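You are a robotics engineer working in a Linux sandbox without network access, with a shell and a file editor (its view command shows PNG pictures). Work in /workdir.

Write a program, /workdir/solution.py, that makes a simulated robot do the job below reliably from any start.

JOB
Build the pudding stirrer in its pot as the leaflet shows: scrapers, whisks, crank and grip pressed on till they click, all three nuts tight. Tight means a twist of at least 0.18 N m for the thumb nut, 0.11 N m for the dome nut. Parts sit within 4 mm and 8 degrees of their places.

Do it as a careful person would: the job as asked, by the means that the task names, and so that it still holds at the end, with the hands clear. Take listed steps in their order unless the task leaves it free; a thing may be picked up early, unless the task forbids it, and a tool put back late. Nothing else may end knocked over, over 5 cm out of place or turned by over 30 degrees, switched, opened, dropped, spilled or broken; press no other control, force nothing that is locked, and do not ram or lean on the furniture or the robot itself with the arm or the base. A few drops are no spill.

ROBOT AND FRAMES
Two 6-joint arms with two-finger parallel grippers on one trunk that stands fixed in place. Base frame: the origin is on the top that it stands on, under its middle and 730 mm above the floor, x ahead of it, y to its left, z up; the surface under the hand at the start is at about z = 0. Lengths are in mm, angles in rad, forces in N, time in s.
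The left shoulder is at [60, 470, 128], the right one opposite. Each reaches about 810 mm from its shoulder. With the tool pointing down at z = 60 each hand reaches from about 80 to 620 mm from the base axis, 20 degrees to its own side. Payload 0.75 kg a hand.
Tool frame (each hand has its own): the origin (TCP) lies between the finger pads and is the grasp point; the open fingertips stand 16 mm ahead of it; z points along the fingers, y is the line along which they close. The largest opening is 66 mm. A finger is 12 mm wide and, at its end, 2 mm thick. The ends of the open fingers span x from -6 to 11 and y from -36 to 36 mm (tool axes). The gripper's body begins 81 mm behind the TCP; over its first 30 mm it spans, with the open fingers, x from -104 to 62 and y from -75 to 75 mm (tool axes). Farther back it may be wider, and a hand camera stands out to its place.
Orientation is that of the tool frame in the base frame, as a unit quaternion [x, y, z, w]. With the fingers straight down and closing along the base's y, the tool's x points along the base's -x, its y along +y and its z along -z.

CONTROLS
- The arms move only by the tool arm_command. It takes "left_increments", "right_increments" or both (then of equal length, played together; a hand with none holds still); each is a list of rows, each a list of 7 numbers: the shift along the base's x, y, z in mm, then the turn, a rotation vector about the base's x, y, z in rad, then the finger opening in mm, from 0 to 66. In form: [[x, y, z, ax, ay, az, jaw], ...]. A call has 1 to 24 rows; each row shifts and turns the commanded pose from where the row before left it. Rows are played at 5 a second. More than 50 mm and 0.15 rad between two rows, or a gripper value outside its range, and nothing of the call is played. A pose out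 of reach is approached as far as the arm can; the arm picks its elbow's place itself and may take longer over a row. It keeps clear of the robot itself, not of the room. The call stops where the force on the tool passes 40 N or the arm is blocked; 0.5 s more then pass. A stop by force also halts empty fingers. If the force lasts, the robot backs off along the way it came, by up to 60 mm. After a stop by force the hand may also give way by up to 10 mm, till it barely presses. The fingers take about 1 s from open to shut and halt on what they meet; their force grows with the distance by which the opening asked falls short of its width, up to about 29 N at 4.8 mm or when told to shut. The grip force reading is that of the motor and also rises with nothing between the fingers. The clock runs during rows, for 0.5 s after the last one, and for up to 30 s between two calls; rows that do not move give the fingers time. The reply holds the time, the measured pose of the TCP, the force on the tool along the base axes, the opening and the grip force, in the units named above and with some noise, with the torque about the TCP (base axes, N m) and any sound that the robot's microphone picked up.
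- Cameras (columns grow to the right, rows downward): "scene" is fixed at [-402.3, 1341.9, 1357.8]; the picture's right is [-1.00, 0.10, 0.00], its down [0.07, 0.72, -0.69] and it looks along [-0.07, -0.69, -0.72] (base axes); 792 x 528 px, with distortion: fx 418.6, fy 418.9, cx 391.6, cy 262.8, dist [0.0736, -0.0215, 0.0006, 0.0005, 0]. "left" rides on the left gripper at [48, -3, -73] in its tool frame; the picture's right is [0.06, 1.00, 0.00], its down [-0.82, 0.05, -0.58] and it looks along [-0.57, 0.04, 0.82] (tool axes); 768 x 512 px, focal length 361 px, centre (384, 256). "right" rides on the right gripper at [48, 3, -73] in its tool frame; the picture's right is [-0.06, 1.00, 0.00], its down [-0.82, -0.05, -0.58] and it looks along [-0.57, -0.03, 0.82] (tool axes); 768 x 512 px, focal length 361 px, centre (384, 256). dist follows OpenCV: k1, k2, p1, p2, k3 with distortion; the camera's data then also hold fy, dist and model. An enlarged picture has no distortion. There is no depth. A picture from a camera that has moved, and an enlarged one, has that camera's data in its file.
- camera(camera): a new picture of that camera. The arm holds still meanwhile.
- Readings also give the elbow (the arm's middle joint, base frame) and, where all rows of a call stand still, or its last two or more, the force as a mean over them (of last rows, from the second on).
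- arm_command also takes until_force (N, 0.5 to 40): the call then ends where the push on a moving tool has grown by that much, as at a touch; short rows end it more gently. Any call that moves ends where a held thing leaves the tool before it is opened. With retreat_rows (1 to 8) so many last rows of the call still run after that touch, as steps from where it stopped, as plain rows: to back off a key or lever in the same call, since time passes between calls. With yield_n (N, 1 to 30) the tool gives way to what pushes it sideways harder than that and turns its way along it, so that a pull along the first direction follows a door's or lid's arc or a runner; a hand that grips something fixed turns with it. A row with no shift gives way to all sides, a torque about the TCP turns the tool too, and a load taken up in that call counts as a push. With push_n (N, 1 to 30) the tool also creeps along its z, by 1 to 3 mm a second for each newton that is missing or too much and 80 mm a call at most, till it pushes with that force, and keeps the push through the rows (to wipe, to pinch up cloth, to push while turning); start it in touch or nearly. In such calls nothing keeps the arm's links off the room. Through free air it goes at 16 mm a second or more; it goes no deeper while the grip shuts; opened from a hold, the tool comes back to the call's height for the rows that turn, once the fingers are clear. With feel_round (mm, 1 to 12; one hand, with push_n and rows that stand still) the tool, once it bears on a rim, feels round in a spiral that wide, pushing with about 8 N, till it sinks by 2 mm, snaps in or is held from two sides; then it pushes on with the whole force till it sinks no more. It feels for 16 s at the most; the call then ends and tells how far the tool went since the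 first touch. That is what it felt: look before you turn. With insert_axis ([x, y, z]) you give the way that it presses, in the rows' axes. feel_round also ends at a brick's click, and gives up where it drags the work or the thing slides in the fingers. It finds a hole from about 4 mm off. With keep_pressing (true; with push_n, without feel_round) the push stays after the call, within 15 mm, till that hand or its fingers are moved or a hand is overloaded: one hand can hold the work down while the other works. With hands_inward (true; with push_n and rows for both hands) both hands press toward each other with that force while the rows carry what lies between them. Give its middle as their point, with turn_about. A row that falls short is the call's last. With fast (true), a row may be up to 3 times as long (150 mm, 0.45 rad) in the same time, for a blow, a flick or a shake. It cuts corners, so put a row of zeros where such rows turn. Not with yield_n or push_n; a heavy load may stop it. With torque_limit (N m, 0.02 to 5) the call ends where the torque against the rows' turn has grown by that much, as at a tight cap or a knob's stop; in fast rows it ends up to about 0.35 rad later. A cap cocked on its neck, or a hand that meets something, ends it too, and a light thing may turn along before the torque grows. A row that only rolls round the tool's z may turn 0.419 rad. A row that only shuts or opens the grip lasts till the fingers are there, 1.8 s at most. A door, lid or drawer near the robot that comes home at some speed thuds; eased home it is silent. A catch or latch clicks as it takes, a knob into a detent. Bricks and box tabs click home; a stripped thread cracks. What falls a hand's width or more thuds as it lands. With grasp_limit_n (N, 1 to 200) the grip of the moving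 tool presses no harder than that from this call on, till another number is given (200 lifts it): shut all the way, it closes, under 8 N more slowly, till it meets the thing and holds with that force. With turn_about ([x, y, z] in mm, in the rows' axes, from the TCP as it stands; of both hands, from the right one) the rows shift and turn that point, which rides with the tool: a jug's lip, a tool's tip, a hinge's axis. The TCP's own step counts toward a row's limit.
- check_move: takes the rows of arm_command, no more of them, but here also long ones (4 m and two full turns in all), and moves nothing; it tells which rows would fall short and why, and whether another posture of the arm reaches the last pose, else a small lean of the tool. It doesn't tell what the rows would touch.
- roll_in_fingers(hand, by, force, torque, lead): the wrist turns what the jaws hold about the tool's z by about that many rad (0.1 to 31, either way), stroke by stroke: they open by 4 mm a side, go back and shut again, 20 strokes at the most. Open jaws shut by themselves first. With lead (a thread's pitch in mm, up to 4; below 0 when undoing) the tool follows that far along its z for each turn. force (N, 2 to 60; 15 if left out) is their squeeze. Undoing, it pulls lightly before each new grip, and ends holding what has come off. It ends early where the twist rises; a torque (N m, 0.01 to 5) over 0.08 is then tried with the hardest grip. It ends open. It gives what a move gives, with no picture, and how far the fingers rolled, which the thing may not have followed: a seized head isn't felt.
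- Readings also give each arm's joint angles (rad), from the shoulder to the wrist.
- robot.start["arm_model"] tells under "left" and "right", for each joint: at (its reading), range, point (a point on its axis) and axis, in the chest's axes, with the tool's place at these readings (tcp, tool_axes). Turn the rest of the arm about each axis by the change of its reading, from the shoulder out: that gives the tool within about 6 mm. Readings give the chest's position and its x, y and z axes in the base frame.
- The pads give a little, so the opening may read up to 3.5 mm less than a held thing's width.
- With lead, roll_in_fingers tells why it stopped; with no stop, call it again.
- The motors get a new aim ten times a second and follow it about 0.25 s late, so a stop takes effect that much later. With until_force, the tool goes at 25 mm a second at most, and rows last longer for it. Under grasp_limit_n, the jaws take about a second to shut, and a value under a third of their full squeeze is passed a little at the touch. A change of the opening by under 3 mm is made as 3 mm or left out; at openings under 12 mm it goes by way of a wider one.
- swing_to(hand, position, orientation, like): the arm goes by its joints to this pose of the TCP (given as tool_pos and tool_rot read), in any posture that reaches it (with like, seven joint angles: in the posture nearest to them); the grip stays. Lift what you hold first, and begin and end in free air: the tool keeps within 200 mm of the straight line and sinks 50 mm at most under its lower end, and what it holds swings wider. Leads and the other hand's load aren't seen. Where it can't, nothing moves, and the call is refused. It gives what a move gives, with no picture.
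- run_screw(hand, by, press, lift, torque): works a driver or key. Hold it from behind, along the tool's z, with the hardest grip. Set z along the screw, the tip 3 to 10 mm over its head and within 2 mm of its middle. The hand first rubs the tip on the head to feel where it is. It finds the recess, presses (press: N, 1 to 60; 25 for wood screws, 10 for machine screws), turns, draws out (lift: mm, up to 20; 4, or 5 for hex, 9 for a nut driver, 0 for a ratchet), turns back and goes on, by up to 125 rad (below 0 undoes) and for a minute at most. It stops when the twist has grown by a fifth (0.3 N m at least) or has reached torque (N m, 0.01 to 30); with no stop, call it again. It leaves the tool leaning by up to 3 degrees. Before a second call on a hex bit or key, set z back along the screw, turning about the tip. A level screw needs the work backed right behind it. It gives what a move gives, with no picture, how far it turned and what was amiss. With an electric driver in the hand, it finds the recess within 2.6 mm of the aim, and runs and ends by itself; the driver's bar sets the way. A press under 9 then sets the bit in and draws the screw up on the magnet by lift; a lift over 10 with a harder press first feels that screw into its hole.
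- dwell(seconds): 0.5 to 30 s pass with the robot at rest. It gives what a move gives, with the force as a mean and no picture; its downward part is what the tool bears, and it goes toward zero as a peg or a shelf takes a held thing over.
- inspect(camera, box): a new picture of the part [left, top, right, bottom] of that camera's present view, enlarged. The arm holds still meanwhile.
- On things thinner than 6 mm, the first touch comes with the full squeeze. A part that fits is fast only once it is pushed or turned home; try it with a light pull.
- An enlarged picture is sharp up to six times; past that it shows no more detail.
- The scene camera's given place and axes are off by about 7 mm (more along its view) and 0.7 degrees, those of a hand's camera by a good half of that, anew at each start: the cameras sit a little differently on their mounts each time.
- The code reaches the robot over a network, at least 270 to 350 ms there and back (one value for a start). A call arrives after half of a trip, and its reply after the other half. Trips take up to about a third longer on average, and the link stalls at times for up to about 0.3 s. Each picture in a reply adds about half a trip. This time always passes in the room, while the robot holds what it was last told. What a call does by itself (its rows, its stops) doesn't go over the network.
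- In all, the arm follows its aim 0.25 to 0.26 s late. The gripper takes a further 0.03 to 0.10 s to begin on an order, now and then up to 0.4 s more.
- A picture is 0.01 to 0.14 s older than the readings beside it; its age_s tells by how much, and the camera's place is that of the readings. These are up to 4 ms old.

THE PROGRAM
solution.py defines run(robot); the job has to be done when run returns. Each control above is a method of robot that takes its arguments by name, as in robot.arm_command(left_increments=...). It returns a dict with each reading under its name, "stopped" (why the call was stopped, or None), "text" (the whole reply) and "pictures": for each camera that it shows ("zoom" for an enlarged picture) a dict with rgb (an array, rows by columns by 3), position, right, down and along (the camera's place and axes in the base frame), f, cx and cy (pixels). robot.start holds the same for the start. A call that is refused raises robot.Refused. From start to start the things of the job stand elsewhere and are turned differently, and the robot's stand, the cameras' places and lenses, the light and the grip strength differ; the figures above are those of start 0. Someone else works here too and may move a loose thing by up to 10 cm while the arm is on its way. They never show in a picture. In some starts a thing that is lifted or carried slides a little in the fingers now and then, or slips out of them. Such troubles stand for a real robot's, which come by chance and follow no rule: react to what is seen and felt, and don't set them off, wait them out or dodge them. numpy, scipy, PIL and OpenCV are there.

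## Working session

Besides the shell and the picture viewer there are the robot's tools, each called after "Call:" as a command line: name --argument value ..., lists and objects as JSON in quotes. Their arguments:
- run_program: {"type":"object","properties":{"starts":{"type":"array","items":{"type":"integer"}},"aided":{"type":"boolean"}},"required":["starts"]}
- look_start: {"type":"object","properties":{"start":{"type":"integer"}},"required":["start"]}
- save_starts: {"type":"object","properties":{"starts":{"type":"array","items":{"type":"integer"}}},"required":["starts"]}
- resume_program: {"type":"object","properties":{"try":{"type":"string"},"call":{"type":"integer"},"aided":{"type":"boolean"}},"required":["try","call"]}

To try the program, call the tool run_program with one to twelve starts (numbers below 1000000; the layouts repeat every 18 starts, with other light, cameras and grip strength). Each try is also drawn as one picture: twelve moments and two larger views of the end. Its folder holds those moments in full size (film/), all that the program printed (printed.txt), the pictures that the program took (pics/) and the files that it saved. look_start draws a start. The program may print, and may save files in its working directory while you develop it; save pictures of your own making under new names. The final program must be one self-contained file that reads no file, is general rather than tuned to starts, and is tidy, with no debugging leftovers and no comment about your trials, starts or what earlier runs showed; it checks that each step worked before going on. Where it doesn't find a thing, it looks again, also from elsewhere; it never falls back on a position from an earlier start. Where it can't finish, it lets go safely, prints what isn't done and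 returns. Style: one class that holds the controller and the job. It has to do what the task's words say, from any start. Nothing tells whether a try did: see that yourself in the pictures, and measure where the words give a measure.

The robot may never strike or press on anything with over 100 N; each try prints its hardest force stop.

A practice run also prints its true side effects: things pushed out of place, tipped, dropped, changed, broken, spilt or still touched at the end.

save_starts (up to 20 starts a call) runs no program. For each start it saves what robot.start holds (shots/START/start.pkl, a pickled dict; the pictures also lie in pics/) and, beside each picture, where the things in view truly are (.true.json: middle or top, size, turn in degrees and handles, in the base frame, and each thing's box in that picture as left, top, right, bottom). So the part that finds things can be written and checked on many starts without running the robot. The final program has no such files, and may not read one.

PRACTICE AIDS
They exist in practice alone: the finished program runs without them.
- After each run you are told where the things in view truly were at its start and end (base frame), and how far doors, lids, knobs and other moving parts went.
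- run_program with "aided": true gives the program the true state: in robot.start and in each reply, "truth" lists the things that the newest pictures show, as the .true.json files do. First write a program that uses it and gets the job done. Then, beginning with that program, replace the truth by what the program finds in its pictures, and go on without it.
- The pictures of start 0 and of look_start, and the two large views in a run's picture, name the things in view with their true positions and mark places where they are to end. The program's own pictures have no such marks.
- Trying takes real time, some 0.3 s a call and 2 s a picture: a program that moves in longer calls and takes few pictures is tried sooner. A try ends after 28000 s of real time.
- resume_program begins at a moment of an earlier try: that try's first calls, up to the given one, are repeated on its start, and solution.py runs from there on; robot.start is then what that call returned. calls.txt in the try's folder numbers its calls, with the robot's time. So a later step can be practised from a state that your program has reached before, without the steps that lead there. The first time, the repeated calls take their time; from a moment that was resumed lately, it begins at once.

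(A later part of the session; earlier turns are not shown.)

```bash
cd /workdir && cat src/60_measuring.py src/62_finding.py src/65_handling.py
```

```text
    # ------------------------------------------------------------ measuring parts

    def members(self, part):
        """A part and all that rides on it; the paddle turns freely, so it is no member of the pot."""
        return [part] + [member for other in self.parts if other.base is part and other.kind != "paddle"
                         for member in self.members(other)]

    def outline(self, part):
        """The shape of a part with its members."""
        members = self.members(part)
        return BODIES[part.kind] if len(members) == 1 else shape(
            *[moved(BODIES[member.kind], inverse(part.place) @ member.place) for member in members], spacing=2)

    def neighbours(self, part):
        """The other parts that may hide some of a part."""
        body, members = BODIES[part.kind], self.members(part)
        return [(BODIES[other.kind], other.place) for other in self.parts if other not in members and
                norm((other.place - part.place)[:2, 3]) < 40 + 1.3 * (BODIES[other.kind].radius + body.radius)]

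    def put(self, part, place):
        """Keep a new pose for a part, and move along what is fitted to it. On a peg, only a seat's height can change."""
        part.place = place
        if part.base:
            seat = inverse(part.base.place) @ place
            part.seat = shift(z=(seat - part.seat)[2, 3]) @ part.seat if part.kind in PEGGED else seat
        for other in self.parts:
            if other.base is part:
                self.put(other, place @ other.seat)

    def measure(self, part):
        """Look at a part from several sides; tells whether it is near the place where it was thought to be."""
        self.put(part, part.place)
        body, others, place, pot = self.outline(part), self.neighbours(part), part.place, self.the("pot")
        in_pot = norm((place - pot.place)[:2, 3]) < 70 and place[2, 3] < 60
        loose = not part.base and part is not pot
        for _ in range(2):
            views = self.look_at(body, place, (55, 68, 80) if in_pot else (42, 58, 78), () if in_pot else others)
            aim, (place, score) = place, fit_shape(body, place, views, others, 5.0, LOOSE if loose else STANDING)
            if views and loose and apply(aim, body.corners)[:, 2].min() < 25:
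                other = fit_shape(body, fit_loose(part.kind, aim, views, self.supports, others).place, views, others, 2.0)
                place, score = other if other[1] > score + 0.02 else (place, score)
            if score < LIKELY:
                return False
            if norm(apply(place, body.middle) - apply(aim, body.middle)) < 9:
                break
        self.put(part, facing(place, pot.place[:3, 0]) if loose and part.kind == "paddle" else place)
        return True

    def locate(self, part):
        """Measure where a part is, after a search if need be; tells how far off it was thought to be."""
        corners, before = BODIES[part.kind].corners, part.place
        if not self.measure(part):
            self.search(part)
        return norm((apply(part.place, corners).mean(0) - apply(before, corners).mean(0))[:2])

    def arrive(self, hand, part, tool):
        """Travel to a pose near a part, and make sure that the part has not been moved meanwhile."""
        arm, body = self.arms[hand], self.outline(part)
        self.travel(hand, tool, rest=2)
        if arm.held:
            arm.held.place = self.tool(hand) @ arm.hold
        view = self.close_up(hand, body, part.place)
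        if not view or fit_shape(body, part.place, [view], self.neighbours(part), 1.5, UNMOVED)[1] < LIKELY:
            if self.locate(part) > 1.5:
                raise Trouble(f"the {part.kind} has been moved")
            self.travel(hand, tool, rest=2)

    def measure_held(self, hand, *helpers):
        """Measure how a part sits in the fingers; tells how far off that was thought to be."""
        arm, tool = self.arms[hand], self.tool(hand)
        part, body = arm.held, BODIES[arm.held.kind]
        part.place = tool @ arm.hold
        views = [view for view in (self.close_up(each, body, part.place, 14.0) for each in (hand, *helpers)) if view]
        tool, others = views[0].tool, self.neighbours(part)
        fits = [fit_shape(body, tool @ arm.hold, views, others, 2.5, HELD, tool)]
        for slide, pitch in product((0, 5, 10), (0, 0.2, -0.2)) if fits[0][1] < 0.48 else ():
            guess = shift(z=slide) @ about(PAD, turn(pitch * Y)) @ arm.hold
            place, score = fit_shape(body, tool @ guess, views, others, 4.0, HELD, tool)
            fits.append((place, score - 0.05))
        part.place, score = max(fits, key=lambda fit: fit[1])
        if score < 0.3:
            raise Trouble(f"the {part.kind} does not sit in the fingers as it should")
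        before, arm.hold = arm.hold, inverse(tool) @ part.place
        return norm((arm.hold - before)[:3, 3])

    # ------------------------------------------------------------ finding parts

    def spots(self):
        """Points spread over all of the table that the hands reach."""
        points = np.array(list(product(range(60, 661, 20), range(-640, 641, 20), [12.0])))
        reach = np.min([norm((points - arm.base[:3, 3])[:, :2]) for arm in self.arms.values()], axis=0)
        return points[(reach > 110) & (reach < 680)]

    def screens(self):
        """The large things that hide parts of the table."""
        return self.fixtures + [(BODIES[part.kind], part.place) for part in self.parts if part.kind == "pot"]

    def overviews(self, spots):
        """Pictures from high up, enough of them to show each of some spots three times."""
        random, options, chosen, views = self.random, [], [], []
        screens = self.screens()
        while len(options) < 500:
            hand, target, yaw = random.choice(HANDS), random.choice(spots), random.uniform(-np.pi, np.pi)
            eye = target + random.uniform(300, 430) * unit(Z - random.uniform(0.05, 0.6) * level(yaw))
            tool = self.looking_at(hand, target, eye, row=115)
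            joints = joints_for(self.arms[hand], tool)
            if joints is not None and tool[0, 3] > 110 and tool[2, 3] > 215 and abs(joints[5]) < 1.8:
                view = SimpleNamespace(pose=tool @ self.arms[hand].mount, f=FOCAL, centre=PICTURE / 2,
                                       fingers=[(fingers(OPEN), tool)])
                options.append(SimpleNamespace(hand=str(hand), tool=tool, joints=joints, seen=shown(view, spots, screens)))
        wanted = np.ones(len(spots))
        while options and len(chosen) < 26:
            best = max(options, key=lambda each: each.seen @ wanted)
            if best.seen @ wanted < 0.012 * len(spots):
                break
            options = [each for each in options if each is not best]
            if self.is_free(best.hand, best.joints, self.obstacles(), 40.0):
                chosen.append(best)
                options = [each for each in options if norm((each.tool - best.tool)[:3, 3]) > 45]
                wanted[best.seen] *= 0.4 * (wanted[best.seen] > 0.2)
        for hand, arm in self.arms.items():
            stops = [each for each in chosen if each.hand == hand]
            while stops:
                best = min(stops, key=lambda each: np.abs((each.joints - arm.joints) / JOINT_STEP).max())
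                stops = [each for each in stops if each is not best]
                self.park(OTHER[hand])
                arm.jaw = arm.jaw if arm.held else OPEN
                self.travel(hand, best.tool, rest=2)
                views.append(self.photograph(hand))
        return views

    def survey(self, leaflet):
        """Find the boards and all parts, and level the calibrated frame on the table."""
        self.supports = [(TABLE, pose())]
        self.fixtures = [(LEAFLET, leaflet), (TRUNK, pose())] + [(ARM_FOOT, shift(*arm.shoulder[:2, 3])) for arm in self.arms.values()]
        spots, views = self.spots(), []
        for _ in range(3):
            views += self.overviews(spots)
            field = evidence(views, spots, self.fixtures)
            finds = candidates(field, ["pot"], self.supports)[:1] + candidates(field, BOARDS, self.supports)[:2]
            if len(finds) == 3 and min(find.score for find in finds) > LIKELY:
                break
        else:
            raise Trouble("the pot and the two boards are not to be seen")
        motion = levelling(np.vstack([apply(find.place, oblong(200, 200, 0)) for find in finds]))
        for arm in self.arms.values():
            arm.base = motion @ arm.base
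        for view in views:
            view.pose, view.fingers = motion @ view.pose, [(body, motion @ place) for body, place in view.fingers]
        pot, *boards = [shift(*(motion @ find.place)[:2, 3]) @ turn(heading(find.place[:3, 0]) * Z) for find in finds]
        self.supports += [(BODIES[find.kind], board) for find, board in zip(finds[1:], boards)]
        self.parts = [Part("pot", facing(pot, -Y))]
        self.find_parts(evidence(views, spots, self.screens()))

    def find_parts(self, field):
        """Take each loose part to be where it shows best; those in doubt are then looked at closely."""
        doubtful = []
        for kind in [kind for kind in LOOKS if kind in KINDS and kind != "pot"]:
            finds = candidates(field, [kind], self.supports, self.obstacles())
            for k in range(LOOKS[kind].count):
                self.parts.append(Part(kind, finds[k].place if k < len(finds) else shift(z=-300)))
                rival = max([0.45] + [find.score for find in finds[LOOKS[kind].count:]])
                doubtful += self.parts[-1:] if k >= len(finds) or finds[k].score < rival + 0.15 else []
        for part in doubtful:
            self.insist(self.locate, part)
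        self.stands = [(BULKS["bridge"], self.the("bridge").place)]

    def search(self, part):
        """Look for a part round the spot where it was, then all over the table."""
        spots, last = self.spots(), part.place
        others = self.obstacles(*self.members(part), *(other for other in self.parts if other.base is part))
        for radius in (130, 260, np.inf, np.inf):
            near = spots[norm((spots - last[:3, 3])[:, :2]) < radius]
            views = self.overviews(near) if len(near) else []
            screens = self.fixtures if part.kind == "pot" else self.screens()
            for find in candidates(evidence(views, near, screens), [part.kind], self.supports, others)[:3] if views else ():
                self.put(part, facing(find.place, last[:3, 0]) if KINDS[part.kind].symmetry == 2 else find.place)
                if self.measure(part):
                    return
                self.put(part, last)
        raise Trouble(f"the {part.kind} is nowhere to be seen")

    # ------------------------------------------------------------ choosing grasps

    def effort(self, hand, *tools):
        """The worst strain over some tool poses; infinite if one is out of reach."""
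        postures = [joints_for(self.arms[hand], tool) for tool in tools]
        return np.inf if any(joints is None for joints in postures) else max(map(strain, postures))

    def easiest(self, options, opening, others):
        """Of options (cost, hand, tool pose, ...), the cheapest once cramped room is counted in; or None."""
        best = None
        for cost, hand, tool, *rest in sorted(options, key=lambda option: option[0]):
            if cost >= (best[0] if best else np.inf):
                break
            room = self.room(hand, tool, others, opening, enough=10)
            if room > -1 and cost + 0.15 * (10 - room) < (best[0] if best else np.inf):
                best = cost + 0.15 * (10 - room), hand, tool, *rest
        return best

    def easiest_of(self, tools, opening, others):
        """The hand and the tool pose that suit best for coming in along the fingers."""
        best = self.easiest([(self.effort(hand, tool, tool @ shift(z=-45)), hand, tool)
                             for hand, tool in product(HANDS, tools)], opening, others)
        if best is None:
            raise Trouble(f"no hand gets to {np.round(tools[0][:3, 3])}")
        return best[1:]

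    def best_seat(self, hand, part, hold, job):
        """The cost of fitting a part with this hold, and the seat on its base that costs least."""
        sizes = KINDS[part.kind]
        seats = job.seats if angle_between(hold[:3, 2], -Z) < 0.65 else []
        tools = [(job.base.place @ seat @ inverse(hold), seat) for seat in seats]
        best = self.easiest([(self.effort(hand, tool, shift(z=sizes.clear) @ tool), hand, tool, seat)
                             for tool, seat in tools], sizes.width + 8, self.obstacles(part))
        return (best[0], best[3]) if best else (np.inf, None)

    def choose_grasp(self, part, job):
        """The hand, tool pose and opening to take a part with; best is a hold that also serves to fit it."""
        kind, found = part.kind, []
        for way, pitch in product(("top", "side", "bottom"), PITCHES):
            for grasp in holds(kind, way, pitch):
                tool = part.place @ grasp
                lean = angle_between(tool[:3, 2], -Z)
                for hand in HANDS if lean < 0.75 else ():
                    cost = self.effort(hand, tool, shift(z=25) @ tool, tool @ shift(z=-45)) + lean + 4 * abs(pitch)
                    if cost < np.inf:
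                        found.append((cost + self.random.uniform(0, self.mishaps), hand, tool))
        others, best = self.obstacles(part), (np.inf, None, None, None)
        for cost, hand, tool in sorted(found, key=lambda item: item[0])[:160]:
            if cost >= best[0]:
                break
            span = span_between(kind, inverse(tool) @ part.place)
            sunk = 2.0 - min(self.room(hand, tool, self.supports, opening, enough=2) for opening in (span, span + 20))
            tool = tool @ shift(z=-np.clip(sunk, 0, 4))
            rooms = {opening: min(self.room(hand, tool @ shift(z=-back), others, opening, enough=8) for back in (0, 20, 45))
                     for opening in (span + 20, span + 10)}
            opening = max(rooms, key=lambda each: rooms[each] + 0.1 * each)
            cost += 0.3 * (8 - rooms[opening]) + 3 * max(-rooms[opening], 0) + max(sunk - 1, 0) + 3 * max(sunk - 4, 0)
            if cost < best[0]:
                before = joints_for(self.arms[hand], tool @ shift(z=-45))
                cost += 0 if before is not None and self.way_out(hand, before, others, opening).safe else 30
            if job and cost < best[0]:
                cost += min(self.best_seat(hand, part, inverse(tool) @ part.place, job)[0], 6)
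            if cost < best[0]:
                best = cost, hand, tool, opening
        if best[1] is None:
            raise Trouble(f"no hand can take the {kind} where it lies")
        return best[1:]

    # ------------------------------------------------------------ taking, passing and putting down

    def close_in(self, hand, tool):
        """Come in along the open fingers, and shut them."""
        self.move(hand, tool @ shift(z=-12), step=15)
        self.settle(hand, tool, PAD, across=1.1, height=1.1)
        self.set_jaw(hand, 0.0)

    def take_hold(self, hand, part):
        """Check that the shut fingers have a part between them, and keep how it sits."""
        arm = self.arms[hand]
        hold = squeezed(part.kind, inverse(self.tool(hand)) @ part.place)
        if not span_between(part.kind, hold, 13) - 6 < arm.width + PAD_GIVE < span_between(part.kind, hold) + 4:
            raise Trouble(f"the fingers have not got hold of the {part.kind}")
        arm.held, arm.hold = part, hold

    def let_go(self, hand, extra=10.0, back=45.0):
        """Open the fingers a little and draw them off."""
        arm, tool = self.arms[hand], self.tool(hand)
        if arm.held:
            arm.held.place, arm.held = tool @ arm.hold, None
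        self.set_jaw(hand, arm.width + extra)
        backs = [far for far in (back, back / 2, back / 4) if self.reaches(hand, tool @ shift(z=-far))]
        self.move(hand, tool @ shift(z=-max(backs, default=0)), step=10)

    def pick(self, part, job=None):
        """Take up a part; tells with which hand."""
        self.locate(part)
        hand, tool, opening = self.choose_grasp(part, job)
        self.park(OTHER[hand])
        self.arms[hand].jaw = opening
        self.arrive(hand, part, tool @ shift(z=-45))
        self.close_in(hand, tool)
        self.take_hold(hand, part)
        self.play(hand, self.way_out(hand, self.arms[hand].joints, self.supports + self.obstacles()).path, rest=2)
        self.measure_held(hand)
        return hand

    def plan_hand_over(self, giver, job):
        """The giver's pose, and the other hand's hold and opening, for taking a part from its top."""
        taker, arm = OTHER[giver], self.arms[giver]
        part, others, grasps, found = arm.held, self.obstacles(), [], []
        opening = KINDS[part.kind].width + 18
        giving = [(fingers(round(arm.width)), inverse(arm.hold)), (HOUSING, inverse(arm.hold))]
        for pitch in PITCHES:
            options = holds(part.kind, "top", pitch)
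            cost = 4 * abs(pitch) + min(self.best_seat(taker, part, inverse(options[0]), job)[0], 6)
            rooms = [self.room(taker, grasp, giving, opening, enough=9) for grasp in options]
            grasps += [(cost + 0.4 * (9 - room), grasp) for room, grasp in zip(rooms, options) if room > 0]
        grasps = sorted(grasps, key=lambda item: item[0])[:16]
        for (x, z), yaw, lean, roll in product(((360, 190), (350, 240), (290, 300)), (0, 0.5, -0.5, 1, -1),
                                               (0.3, 0.6, 0.9, 1.2, 1.5), range(12)):
            tool = tool_pose((x, 0, z), yaw - arm.side * np.pi / 2, lean) @ turn(roll * np.pi / 6 * Z)
            top = (tool @ arm.hold)[:3, 2]
            cost = self.effort(giver, tool, tool @ shift(z=-60)) if top[2] > -0.1 and top[1] * arm.side < 0 else np.inf
            for extra, grasp in grasps if cost < 3 else ():
                goal = tool @ arm.hold @ grasp
                found.append((cost + extra - 0.3 * top[2] + z / 300 + self.effort(taker, goal, goal @ shift(z=-60)),
                              tool, grasp))
        for cost, tool, grasp in sorted(found, key=lambda item: item[0])[:400]:
            giving = joints_for(arm, tool)
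            taking = [joints_for(self.arms[taker], tool @ arm.hold @ grasp @ shift(z=-back)) for back in (0, 55)]
            if (cost < np.inf and self.is_free(giver, giving, others, 30) and self.is_free(taker, taking[0], others, 25)
                    and self.is_free(taker, taking[1], others + self.arm_bulk(giver, giving), 14)):
                return tool, grasp, opening
        raise Trouble(f"the {part.kind} cannot be passed on")

    def hand_over(self, giver, job):
        """Pass a part to the other hand, which takes it from its top; tells that hand."""
        taker, arm = OTHER[giver], self.arms[giver]
        part = arm.held
        self.park(taker)
        tool, grasp, self.arms[taker].jaw = self.plan_hand_over(giver, job)
        self.travel(giver, tool, rest=3)
        self.measure_held(giver)
        self.travel(taker, part.place @ grasp @ shift(z=-55), rest=2, alone=False)
        self.measure_held(giver, taker)
        self.close_in(taker, part.place @ grasp)
        self.take_hold(taker, part)
        self.let_go(giver, 24, 60)
        self.measure_held(taker, giver)
        self.park(giver)
        return taker

    def gap(self, hand, seat):
        """How far the held part is over a seat, by the hand's readings."""
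        return (self.tool(hand) @ self.arms[hand].hold - seat)[2, 3]

    def lower(self, hand, seat, beyond=2.0):
        """Lower the held part toward a seat until it bears; tells how far over the seat it is then."""
        gap = self.gap(hand, seat)
        for _ in range(5):
            self.move(hand, shift(z=-beyond) @ seat @ inverse(self.arms[hand].hold), step=4, until_force=8)
            before, gap = gap, self.gap(hand, seat)
            if gap > before - 1.5 or (gap < 3 - beyond and not self.reply["stopped"]):
                break
        return gap

    def set_down(self, hand, taker, keep_off=()):
        """Put the held part on a free level spot, where some hand can easily take it again."""
        arm = self.arms[hand]
        body, others, found = BULKS[arm.held.kind], [*self.obstacles(), *self.stands, *keep_off], []
        resting = tool_pose((0, 0, 0), 0) @ arm.hold
        axis = resting[:3, 2]
        resting = swing(axis, axis * ((0, 0, 1) if abs(axis[2]) > 0.7 else (1, 1, 0))) @ resting
        resting = shift(*-apply(resting, body.middle)[:2], -apply(resting, body.corners)[:, 2].min()) @ resting
        for x, y in product(range(130, 471, 20), range(-400, 401, 25)):
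            heights = floor(self.supports, circle(body.radius + 10, 0, (x, y)))
            reach = self.effort(taker, *[tool_pose((x, y, z), -self.arms[taker].side * 1.2) for z in (20, 110)])
            for k in range(8) if np.ptp(heights) < 1 else ():
                spot = shift(x, y, heights[0]) @ turn(k * np.pi / 4 * Z) @ resting
                tool = spot @ inverse(arm.hold)
                found.append((min(reach, 9) + self.effort(hand, tool, shift(z=45) @ tool)
                              + norm((tool - self.tool(hand))[:2, 3]) / 400, spot, tool))
        for cost, spot, tool in sorted(found, key=lambda item: item[0]):
            if cost < np.inf and clearance(body, spot, others, 40) >= 40 and self.room(hand, tool, others, OPEN) >= 20:
                self.travel(hand, shift(z=45) @ tool)
                self.move(hand, shift(z=10) @ tool, step=12)
                self.lower(hand, spot, 6.0)
                return self.let_go(hand, 16)
        raise Trouble(f"there is no free spot for the {arm.held.kind}")

    def fetch(self, part, job):
        """Get a part into a hand that can fit it, by way of the other hand or the table; tells the hand and seat."""
        for _ in range(3):
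            hand = next((hand for hand in HANDS if self.arms[hand].held is part), None) or self.pick(part, job)
            if angle_between(self.arms[hand].hold[:3, 2], -Z) > 0.75:
                hand = self.hand_over(hand, job)
            seat = self.best_seat(hand, part, self.arms[hand].hold, job)[1]
            if seat is not None:
                return hand, seat
            self.set_down(hand, min(HANDS, key=lambda each: min(
                norm((job.base.place @ seat - self.arms[each].base)[:2, 3]) for seat in job.seats)))
        raise Trouble(f"the {part.kind} cannot be got into a hold that serves")

    def draw_back(self, keep):
        """After trouble, bring both hands up and away; unless they are to keep it, they put down what they hold."""
        for hand in sorted(HANDS, key=lambda each: bool(self.arms[each].held)):
            arm = self.arms[hand]
            for _ in range(3):
                try:
                    if arm.jaw < 1 and not arm.held:
                        self.let_go(hand)
                    if arm.held and not keep:
                        self.set_down(hand, hand)
                    self.park(hand)
                    break
                except (Trouble, self.robot.Refused) as trouble:
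                    self.note(trouble)
```

```bash
cd /workdir && cat src/70_assembly.py; cat dev/full.py dev/devlog.py dev/sumrun.sh
```

```text
    # ------------------------------------------------------------ putting parts on

    def way_down(self, hand):
        """Straight down, in the axes in which the robot takes its orders."""
        arm = self.arms[hand]
        motion = np.linalg.solve(jacobian(arm.side, arm.joints + arm.offset), np.r_[-Z @ arm.base[:3, :3], 0, 0, 0])
        return unit(jacobian(arm.side, arm.joints)[:3] @ motion)

    def feel_home(self, hand, seat, force):
        """Feel round for the hole, then push; tells how far over its seat the part is then."""
        self.order(hand, [np.zeros(6)] * 6, push_n=force, feel_round=3.0, insert_axis=self.way_down(hand).tolist())
        return self.gap(hand, seat)

    def push(self, hand):
        """Bear straight down on what the hand touches, harder and harder till it clicks, and ease off again."""
        arm, count = self.arms[hand], 0
        bend = -jacobian(arm.side, arm.joints + arm.offset)[2] / JOINT_STIFFNESS
        row = 2.5 * jacobian(arm.side, arm.joints) @ bend
        while not self.clicked and arm.force[2] < 31 and count < 24:
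            self.order(hand, [row] * 2)
            count += 2
        self.order(hand, [-2 * row] * (count // 2))

    def hover(self, hand, job, seat):
        """Carry the held part to just over where it meets its seat, and measure it there."""
        arm = self.arms[hand]
        sizes, above = KINDS[arm.held.kind], seat @ shift(z=KINDS[arm.held.kind].entry + 4)
        self.arrive(hand, job.guide, shift(z=sizes.clear) @ seat @ inverse(arm.hold))
        self.measure_held(hand)
        if sizes.clear > sizes.entry + 20:
            self.move(hand, shift(z=12) @ above @ inverse(arm.hold), step=8)
        for _ in range(3):
            self.settle(hand, above @ inverse(arm.hold), arm.hold[:3, 3], across=0.6, tries=8)
            if self.measure_held(hand) < 0.8:
                break

    def slide_on(self, hand, job, seat, loose=2.5):
        """Let the held part down onto its seat; where it catches, feel for the way in."""
        self.hover(hand, job, seat)
        self.slide_down(hand, seat, loose)

    def slide_down(self, hand, seat, loose):
        if self.lower(hand, seat) > loose and self.feel_home(hand, seat, 8) > loose + 1:
            raise Trouble(f"the {self.arms[hand].held.kind} does not go down onto its seat")

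    def stand_in_pot(self, hand, job, seat):
        """Let the held paddle down into the pot, and centre it once more just over the bottom."""
        self.hover(hand, job, seat)
        self.lower(hand, shift(z=18) @ seat, 0.0)
        self.measure_held(hand)
        hold = self.arms[hand].hold
        self.settle(hand, shift(z=4) @ seat @ inverse(hold), hold[:3, 3], across=0.6)
        self.lower(hand, seat)

    def clip_on(self, hand, job, seat):
        """Push the held part onto its peg, where it should click."""
        arm = self.arms[hand]
        entered = KINDS[arm.held.kind].entry - 8
        self.hover(hand, job, seat)
        if self.lower(hand, seat) > entered:
            self.feel_home(hand, seat, 25)
        if not self.clicked:
            if self.gap(hand, seat) > entered or norm((self.tool(hand) @ arm.hold - seat)[:2, 3]) > 5:
                raise Trouble(f"the {arm.held.kind} has missed its peg")
            self.push(hand)

    def thread_on(self, hand, job, seat):
        """Set the held nut on the start of its thread."""
        self.slide_on(hand, job, seat, KINDS[self.arms[hand].held.kind].entry - 2.5)

    def centre_shaft(self, hand, job, seat):
        """Put the held bush over the shaft where that stands, and draw it to the hole in the bridge."""
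        over_shaft = shift(*(apply(self.the("paddle").place, (0, 0, 120)) - seat[:3, 3])[:2]) @ seat
        self.hover(hand, job, over_shaft)
        self.slide_down(hand, shift(z=22) @ over_shaft, 2.5)
        self.settle(hand, shift(z=15) @ seat @ inverse(self.arms[hand].hold), tries=2)
        self.slide_down(hand, seat, 2.5)

    def sits_right(self, part, seat, loose):
        """Whether a part is on a seat, or at most so far over it, by the poses last measured."""
        off = inverse(seat) @ part.place
        twist = abs(heading(off[:3, 0])) if KINDS[part.kind].symmetry else 0.0
        return (norm(off[:2, 3]) < 3.6 and -3 < off[2, 3] < loose and twist < 0.12
                and angle_between(off[:3, 2], Z) < (0.07 if loose < 4 else 0.2))

    def put_on(self, part, job):
        """Fetch a part, put it on a seat and see that it sits there."""
        self.locate(job.guide)
        hand, seat = self.fetch(part, job)
        self.clicked = False
        job.method(hand, job, job.base.place @ seat)
        self.let_go(hand)
        if self.clicked:
            part.place = job.base.place @ seat
        else:
            self.locate(part)
            if not self.sits_right(part, job.base.place @ seat, job.loose):
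                self.locate(job.guide)
            if not self.sits_right(part, job.base.place @ seat, job.loose):
                raise Trouble(f"the {part.kind} does not sit right")
        part.base, part.seat = job.base, seat
        self.put(part, part.place)

    def press_home(self, part):
        """Press a part down with the fingertips till it clicks."""
        self.locate(part)
        height, opening = (HUB, 15.0) if part.kind == "crank" else (BODIES[part.kind].high[2], 2.0)
        top = apply(part.place, (0, 0, height))
        hand, tool = self.easiest_of([tool_pose(top, yaw, lean) @ pose(-TIP) for yaw in YAWS for lean in (0, 0.15)],
                                     opening, self.obstacles(part))
        self.park(OTHER[hand])
        self.arms[hand].jaw = opening
        self.arrive(hand, part, tool @ shift(z=-45))
        self.move(hand, shift(z=16) @ tool, step=12)
        self.settle(hand, shift(z=4) @ tool, TIP, across=0.7, tries=8)
        self.move(hand, shift(z=-3) @ tool, step=2, until_force=6)
        self.push(hand)
        self.let_go(hand, 0)
        if not self.clicked:
            raise Trouble(f"the {part.kind} has not clicked")

    # ------------------------------------------------------------ nuts

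    def twist(self, hand):
        """The torque that the wrist turns a nut on with, its own friction included."""
        return -self.arms[hand].axis @ self.reply[hand + "_ft_torque"]

    def roll(self, hand, angle, step=0.14, sink=0.0, **options):
        """Turn the wrist alone, clockwise from above, while the hand sinks; tells whether nothing stopped it."""
        count = int(abs(angle) / step) + 1
        row = np.r_[sink * self.way_down(hand), angle * self.arms[hand].axis] / count
        return self.order(hand, [row] * count, **options)

    def wind(self, hand, wound):
        """Turn the free wrist to an angle. A wobble on the way shows how far the commanded axis was mistaken."""
        arm = self.arms[hand]
        angle = arm.side * arm.joints[5] - wound
        for part in [angle / 2] * 2 if abs(angle) > 4 else [angle]:
            before, rolled = read_tool(arm, arm.joints)[:3, 2], turn(part * arm.axis)[:3, :3]
            self.roll(hand, part, 0.35, fast=True)
            if abs(part) > 1.5:
                wobble = read_tool(arm, arm.joints)[:3, 2] - before
                arm.axis = unit(arm.axis + rolled @ np.linalg.lstsq(rolled - np.eye(3), wobble, rcond=0.1)[0])

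    def regrip(self, hand, nut, wound, aside=0.0):
        """Open the fingers round a nut, wind the wrist back, see where the nut is and take it."""
        arm, body = self.arms[hand], BODIES[nut.kind]
        self.set_jaw(hand, KINDS[nut.kind].width + 14)
        if (self.tool(hand) - nut.place)[2, 3] < TIP[2] + 2:
            self.move(hand, shift(z=4) @ self.tool(hand))
        self.wind(hand, wound)
        view = self.close_up(hand, body, nut.place)
        place, score = fit_shape(body, pose(nut.place[:3, 3]), [view], self.neighbours(nut), 3.0, THREADED)
        if score < LIKELY:
            raise Trouble(f"the {nut.kind} is not where it should be")
        self.put(nut, place)
        tool = self.tool(hand)
        upright = swing(tool[:3, 2], -Z) @ pose(rotation=tool[:3, :3])
        goal = pose(place[:3, 3]) @ upright @ shift(-aside, 0, -NUT_DEPTH)
        if norm((goal - tool)[:3, 3]) > 1.8 or norm(rotation_between(tool, goal)) > 0.025:
            self.settle(hand, goal, PAD, 0.8, 0.8, 4)
            self.slacken(hand)
        self.set_jaw(hand, 0.0)
        if abs(arm.width + PAD_GIVE - KINDS[nut.kind].width) > 4:
            raise Trouble(f"the fingers have not got hold of the {nut.kind}")

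    def pull_tight(self, hand, nut, torque):
        """Turn a nut on in small steps; tells whether it has taken this torque beyond the wrist's friction."""
        self.regrip(hand, nut, 2.0, 4.0)
        twists = []
        while len(twists) < 30 and np.median(twists[-3:] or [0]) < torque + 0.13:
            self.roll(hand, 0.03)
            twists.append(self.twist(hand))
        self.roll(hand, -0.1)
        return np.sort(twists)[-3] > torque + 0.08

    def tighten(self, nut, seat, torque, hands=HANDS):
        """Run a nut down its thread, stroke by stroke, and pull it tight."""
        hand = min(hands, key=lambda each: norm((nut.place - self.arms[each].base)[:2, 3]))
        arm = self.arms[hand]
        tool = tool_pose(nut.place[:3, 3] + NUT_DEPTH * Z, heading((nut.place - arm.base)[:3, 3]))
        arm.jaw = KINDS[nut.kind].width + 14
        self.travel(hand, shift(z=40) @ tool, alone=False)
        self.move(hand, shift(z=25) @ tool, step=12)
        self.slacken(hand)
        self.wind(hand, -2.7)
        for _ in range(24):
            self.regrip(hand, nut, 2.7)
            gap = (nut.place - nut.base.place @ seat)[2, 3]
            stopped = not self.roll(hand, 5.4, 0.14 if gap > 2.5 else 0.06, 0.9, torque_limit=0.1)
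            if gap < 2.5 and (stopped or gap < 0) and self.pull_tight(hand, nut, torque):
                return self.let_go(hand, 14)
        raise Trouble(f"the {nut.kind} does not get tight")

    def tighten_thumb_nut(self, nut):
        self.locate(nut.base)
        self.locate(nut)
        for hand in HANDS:
            if norm((nut.place - self.arms[hand].base)[:2, 3]) > norm((nut.place - self.arms[OTHER[hand]].base)[:2, 3]):
                self.park(hand)
        self.tighten(nut, shift(z=RIM + 12), 0.18)

    def tighten_dome_nut(self, nut):
        """The shaft would turn with the nut, so one hand holds the crank's pin meanwhile."""
        crank, options = nut.base, []
        self.locate(crank)
        self.locate(nut)
        pin, over_nut = apply(crank.place, (CRANK_PIN, 0, 25)), tool_pose(nut.place[:3, 3] + (NUT_DEPTH - 7) * Z, 0)
        for hand, yaw, lean in product(HANDS, YAWS, (1.0, 1.2, 1.4)):
            tool = tool_pose(pin, yaw, lean) @ pose(-PAD)
            turning = tool_pose(over_nut[:3, 3], heading((over_nut - self.arms[OTHER[hand]].base)[:3, 3]))
            options.append((self.effort(hand, tool, tool @ shift(z=-45))
                            + self.effort(OTHER[hand], turning, shift(z=40) @ turning), hand, tool))
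        best = self.easiest(options, 26, self.obstacles(crank) + self.supports + [(ROLLING_HAND, over_nut)])
        if best is None:
            raise Trouble("no hand can hold the crank")
        _, hand, tool = best
        self.park(OTHER[hand])
        self.arms[hand].jaw = 26
        self.arrive(hand, crank, tool @ shift(z=-45))
        self.close_in(hand, tool)
        if not 4 < self.arms[hand].width < 10:
            raise Trouble("the fingers have not got hold of the crank's pin")
        self.tighten(nut, shift(z=HUB), 0.11, [OTHER[hand]])
        self.let_go(hand, 18)
        self.park(hand)

    def square_crank(self, pot, crank, grip):
        """Turn the crank by its grip till it lies along the bridge."""
        for _ in range(6):
            self.locate(pot)
            self.locate(crank)
            error = wrap(heading(pot.place[:3, 0]) - heading(crank.place[:3, 0]))
            if abs(error) < 0.05:
                return
            error = np.clip(error + 0.01 * np.sign(error), -0.7, 0.7)
            hand, tool = self.easiest_of([grip.place @ grasp for pitch in PITCHES[:3] for grasp in holds("grip", "top", pitch)],
                                         45, self.obstacles(grip, crank))
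            arc = [about(crank.place[:3, 3], turn(share * error * Z)) for share in np.arange(1, 7) / 6]
            self.park(OTHER[hand])
            self.arms[hand].jaw = 45
            self.arrive(hand, crank, tool @ shift(z=-45))
            self.close_in(hand, tool)
            tool = self.tool(hand)
            self.move(hand, *[motion @ tool for motion in arc], step=4, rest=2)
            for _ in range(3):
                if norm((arc[-1] @ tool - self.tool(hand))[:2, 3]) > 1:
                    self.move(hand, arc[-1] @ tool, step=2, rest=2)
            before, after = (heading(apply(each, PAD) - crank.place[:3, 3]) for each in (tool, self.tool(hand)))
            self.put(crank, crank.place @ turn((after - before) * Z))
            self.let_go(hand, 16)
        raise Trouble("the crank does not lie along the bridge")
def run(robot):
    run_steps(start(robot))
import pickle, time, sys, traceback, base64, zlib
import ctypes, os
    for _n in ('scipy_openblas_set_num_threads64_','scipy_openblas_set_num_threads','openblas_set_num_threads'):
        try: getattr(ctypes.CDLL(_l),_n)(1)
        except (AttributeError,OSError): pass
cv2.setNumThreads(1)
np.set_printoptions(precision=2,suppress=True,linewidth=200)
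class Log:
    def __init__(s,robot):
        s._r=robot; s.start=robot.start; s.Refused=robot.Refused; s._f=open('log.pkl','wb'); s.tag=''; s.n=0; s.npic=0; s.T={}; s.truth=None; s._put('start',{},robot.start)
    def _put(s,n,kw,r):
        q={k:v for k,v in r.items() if k!='pictures'}
        q['pictures']={c:{a:b for a,b in p.items() if a!='rgb'} for c,p in r.get('pictures',{}).items()}
        if r.get('truth'): s.truth=r['truth']
        if n!='start': s.npic+=len(q['pictures'])
        pickle.dump((n,kw,q,s.tag),s._f); s._f.flush()
    def __getattr__(s,n):
        def call(**kw):
            r=getattr(s._r,n)(**kw); s.n+=1; s._put(n,kw,r); return r
        return call
def brief(x):
    if isinstance(x,Part): return x.kind
    if isinstance(x,np.ndarray) and x.shape==(4,4): return 'T'+str(np.round(x[:3,3],1)).replace('  ',' ')
    if isinstance(x,(float,np.floating)): return '%.2f'%x
    if isinstance(x,(str,int,bool,np.bool_)) or x is None: return str(x)
    if isinstance(x,np.ndarray) and x.size<7: return str(x)
    if isinstance(x,tuple) and len(x)<5: return '('+','.join(map(brief,x))+')'
    return '.'
def traced(name,extra=None):
    def f(s,*a,**k):
        t=time.process_time(); r=getattr(StirrerBuilder,name)(s,*a,**k)
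        s.note('  '+name,*map(brief,a),'->',brief(r),extra(s,a,r) if extra else '','%.0fs'%(time.process_time()-t) if time.process_time()-t>8 else '')
        return r
    return f
def heard(s): return [l[:75] for l in s.reply['text'].splitlines() if l.startswith(('the','heard','stopped'))]
def relpos(s,a,r): return f"{(s.tool(a[0])@s.arms[a[0]].hold-a[1])[:3,3]} {heard(s)}"
def lean(T): return '%.0f'%np.degrees(angle_between(T[:3,2],-Z))
_fit=fit_shape; DEV=None; _loose=fit_loose; _cand=candidates
def quiet(f):
    def g(*a,**k):
        if not DEV: return f(*a,**k)
        v=DEV.verbose; DEV.verbose=False
        try: return f(*a,**k)
        finally: DEV.verbose=v
    return g
fit_loose=quiet(_loose); candidates=quiet(_cand)
def fit_shape(body,place,views,others=(),reach=3.0,play=LOOSE,axes=None):
    p,sc=_fit(body,place,views,others,reach,play,axes)
    if DEV and DEV.verbose:
        k=[n for n,b in BODIES.items() if b is body] or ['group']; A=np.eye(3) if axes is None else axes[:3,:3]
        DEV.note('    fit',k[0],[v.index for v in views],'%.2f'%sc,'at',p[:3,3],'d',(apply(p,body.middle)-apply(place,body.middle))@A,'r',np.round(np.degrees(rotation_between(place,p)@A),1),'tilt %.1f yaw %.1f'%(np.degrees(angle_between(p[:3,2],Z)),np.degrees(heading(p[:3,0]))))
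    return p,sc
class Dev(StirrerBuilder):
    verbose=True
    def __init__(s,robot):
        global DEV
        s._v=open('views.pkl','wb'); s._out=open('out.txt','w'); DEV=s; s.n0=0
        log=Log(robot)
        if globals().get('BLOB'): log.start=dict(log.start,pictures={h:dict(position=[0,0,0],right=[1,0,0],down=[0,1,0],along=[0,0,1]) for h in HANDS})
        super().__init__(log)
    def photograph(s,hand,box=None):
        v=super().photograph(hand,box); v.index=s.robot.npic-1; v.call=s.robot.n; v.tag=s.robot.tag
        pickle.dump({**{k:x for k,x in vars(v).items() if k not in('rgb','fingers')},'grips':[(round(a.width),f[1]) for a,f in zip(s.arms.values(),v.fingers)],'truth':s.robot.truth},s._v); s._v.flush()
        return v
    def note(s,*text):
        if isinstance(text[0],Exception): text=('TROUBLE',*text,[f.name for f in traceback.extract_tb(text[0].__traceback__) if f.name!='f'][1:])
        print(f"[{s.robot.n+s.n0} {s.reply['clock']:.0f}s]",*text,file=s._out,flush=True)
    choose_grasp=traced('choose_grasp',lambda s,a,r:'lean '+lean(r[1]))
    take_hold=traced('take_hold',lambda s,a,r:f'w {s.arms[a[0]].width} span {span_between(a[1].kind,s.arms[a[0]].hold):.1f}')
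    clip_on=traced('clip_on',lambda s,a,r:f'{s.clicked} {relpos(s,(a[0],a[2]),r)}'); settle=traced('settle'); lower=traced('lower',relpos); feel_home=traced('feel_home',relpos)
    plan_hand_over=traced('plan_hand_over'); set_down=traced('set_down'); fetch=traced('fetch',lambda s,a,r:'lean '+lean(s.arms[r[0]].hold))
    sits_right=traced('sits_right',lambda s,a,r:str((inverse(a[1])@a[0].place)[:3,3])); press_home=traced('press_home'); plan_pot=traced('plan_pot')
    search=traced('search'); pull_tight=traced('pull_tight'); draw_back=traced('draw_back')
    def roll(s,hand,angle,*a,**k):
        r=super().roll(hand,angle,*a,**k)
        if angle>0 and not k.get('fast'): s.note('  roll',hand,'%.2f'%angle,r,'tw %.2f j6 %.2f'%(s.twist(hand),s.arms[hand].joints[5]),s.tool(hand)[:3,3],heard(s))
        return r
    def push(s,hand):
        p=s.tool(hand)[:3,3]; o=s.order; F=[]
        def order(h,rows,**k): r=o(h,rows,**k); F.append((s.arms[h].force.round().tolist(),(s.tool(h)[:3,3]-p).round(1).tolist())); return r
        s.order=order
        try: super().push(hand)
        finally: del s.order; s.note('  push',hand,s.clicked,F)
    def wind(s,hand,wound):
        a=s.arms[hand].axis; T=s.tool(hand); super().wind(hand,wound); s.note('  wind',hand,wound,'drift',(s.tool(hand)-T)[:3,3],(s.tool(hand)-T)[:2,2]*1000,'axis change',(s.arms[hand].axis-a)*1000)
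    def true(s,name):
        return [t for t in s.robot.truth or [] if NAMES.get(t['name'])==name]
    def dump_cal(s):
        for h,a in s.arms.items():
            s.note(h,'off',np.degrees(a.offset),'mount',a.mount[:3,3],np.degrees(rotation_between(a.given_mount,a.mount)),'base',a.base[:3,3],np.degrees(rotation_between(np.eye(4),a.base)))
NAMES={'stirring pot':'pot','stirrer paddle':'paddle','half lid':'lid','wooden bridge':'bridge','shaft bush':'bush','pot scraper':'scraper','whisk cage':'whisk','thumb nut':'thumb nut','stirrer crank':'crank','dome nut':'dome nut','wooden grip':'grip'}
def true_guesses(t):
    k=NAMES[t['name']]; b=BODIES[k]
    return [pose(t['centre'])@turn(np.radians(t['yaw'])*Z)@turn(np.radians(t['tilt']*sg)*X)@pose(-b.middle) for sg in ((1,-1) if 3<t['tilt']<177 else (1,))]
def true_fixtures(b):
    y0,plane=b.y0,b.plane
    b.supports=[(shape(block(2000,3000,-50,0),spacing=100),pose()),(shape(block(260,310,0,10),spacing=3),shift(363,y0+295)),(shape(block(280,310,0,10),spacing=3),shift(363,y0-305))]
    b.fixtures=[(shape(block(440,330,0,30),spacing=5),plane)]+[(shape(lathe((100,0),(100,25)),lathe((65,0),(65,150)),spacing=5),shift(*a.base[:2,3])) for a in b.arms.values()]+[(shape(lathe((52,0),(52,110)),lathe((25,0),(25,330),at=(-35,0)),spacing=5),shift(20,5))]
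def state(b):
    ix=lambda p:None if p is None else b.parts.index(p)
    return {'arms':{h:dict(vars(a),held=ix(a.held)) for h,a in b.arms.items()},'parts':[dict(vars(p),base=ix(p.base)) for p in b.parts],
        'extra':{k:v for k,v in vars(b).items() if k not in('arms','parts','robot','_v','_out','reply','fixtures','supports','stands','n0')},
        'boards':[(next(k for k,x in BODIES.items() if x is o),p) for o,p in b.supports[1:]],'leaflet':b.fixtures[0][1],'stands':[p for _,p in b.stands]}
def checkpoint(b,name):
    pickle.dump(state(b),open(f'ck_{name}.pkl','wb')); b.note('CHECKPOINT',name,'call',b.robot.n+b.n0)
def restore(b,st):
    b.parts=[Part(p['kind'],p['place']) for p in st['parts']]; ob=lambda i:None if i is None else b.parts[i]
    for q,p in zip(b.parts,st['parts']): vars(q).update(p,base=ob(p['base']))
    for h,a in st['arms'].items(): vars(b.arms[h]).update(a,held=ob(a['held']))
    vars(b).update(st['extra'])
    if 'leaflet' not in st: return true_fixtures(b)
    b.supports=[(TABLE,pose())]+[(BODIES[k],p) for k,p in st['boards']]; b.stands=[(BULKS['bridge'],p) for p in st['stands']]
    b.fixtures=[(LEAFLET,st['leaflet']),(TRUNK,pose())]+[(ARM_FOOT,shift(*a.shoulder[:2,3])) for a in b.arms.values()]
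def start(robot,cls=None):
    b=Dev(robot)
    if BLOB: restore(b,pickle.loads(zlib.decompress(base64.b64decode(BLOB)))); b.n0=N0; return b
    plane=b.calibrate(); b.dump_cal(); b.robot.tag='full'; b.verbose=False; t=time.time(); b.survey(plane); b.verbose=True; b.robot.tag=''; b.step=0
    T=[t for t in robot.start.get('truth') or [] if t['name'] in NAMES]
    b.note('SURVEY %.0fs'%(time.time()-t),os.environ.get('OPENBLAS_NUM_THREADS'),[(p.kind,*apply(p.place,BODIES[p.kind].middle).round().astype(int).tolist(),int(np.degrees(angle_between(p.place[:3,2],Z))),int(min([norm((apply(p.place,BODIES[p.kind].middle)-t['centre'])[:2]) for t in T if NAMES[t['name']]==p.kind]+[999]))) for p in b.parts]); return b
def truth_report(b):
    b.robot.camera(camera='scene')
    b.note('TRUTH',[(NAMES[t['name']],*[int(c) for c in t['centre']],int(t['yaw']),t['tilt']) for t in b.robot.truth or [] if t['name'] in NAMES and t['centre'][2]>35 or 'pot' in t['name']])
def run_steps(b,until=99):
    try:
        for k,(name,step) in enumerate(b.steps()):
            if k<b.step or k>until: continue
            checkpoint(b,f's{k}'); t=time.time(); b.note('=== STEP',k,name); step(); b.step=k+1; b.note('done %.0fs real, cpu %.0f'%(time.time()-t,time.process_time()))
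    except Exception: b.note(traceback.format_exc())
    for h in HANDS:
        try: b.park(h)
        except Trouble: pass
    truth_report(b)
#!/bin/bash
for r in "$@"; do echo "## $r"; grep -E "TROUBLE|=== STEP|^\[.*done|search|Trouble|Error" $r/out.txt | awk '/=== STEP/{printf "%s%s:%s ", "", $5,$6; s=$1; next} /done .*real/{sub(/\[/,"",$1); sub(/\[/,"",s); printf "(%d) ", $1-s; next} {printf "\n   %s\n", substr($0,1,230)}'; echo; done
```

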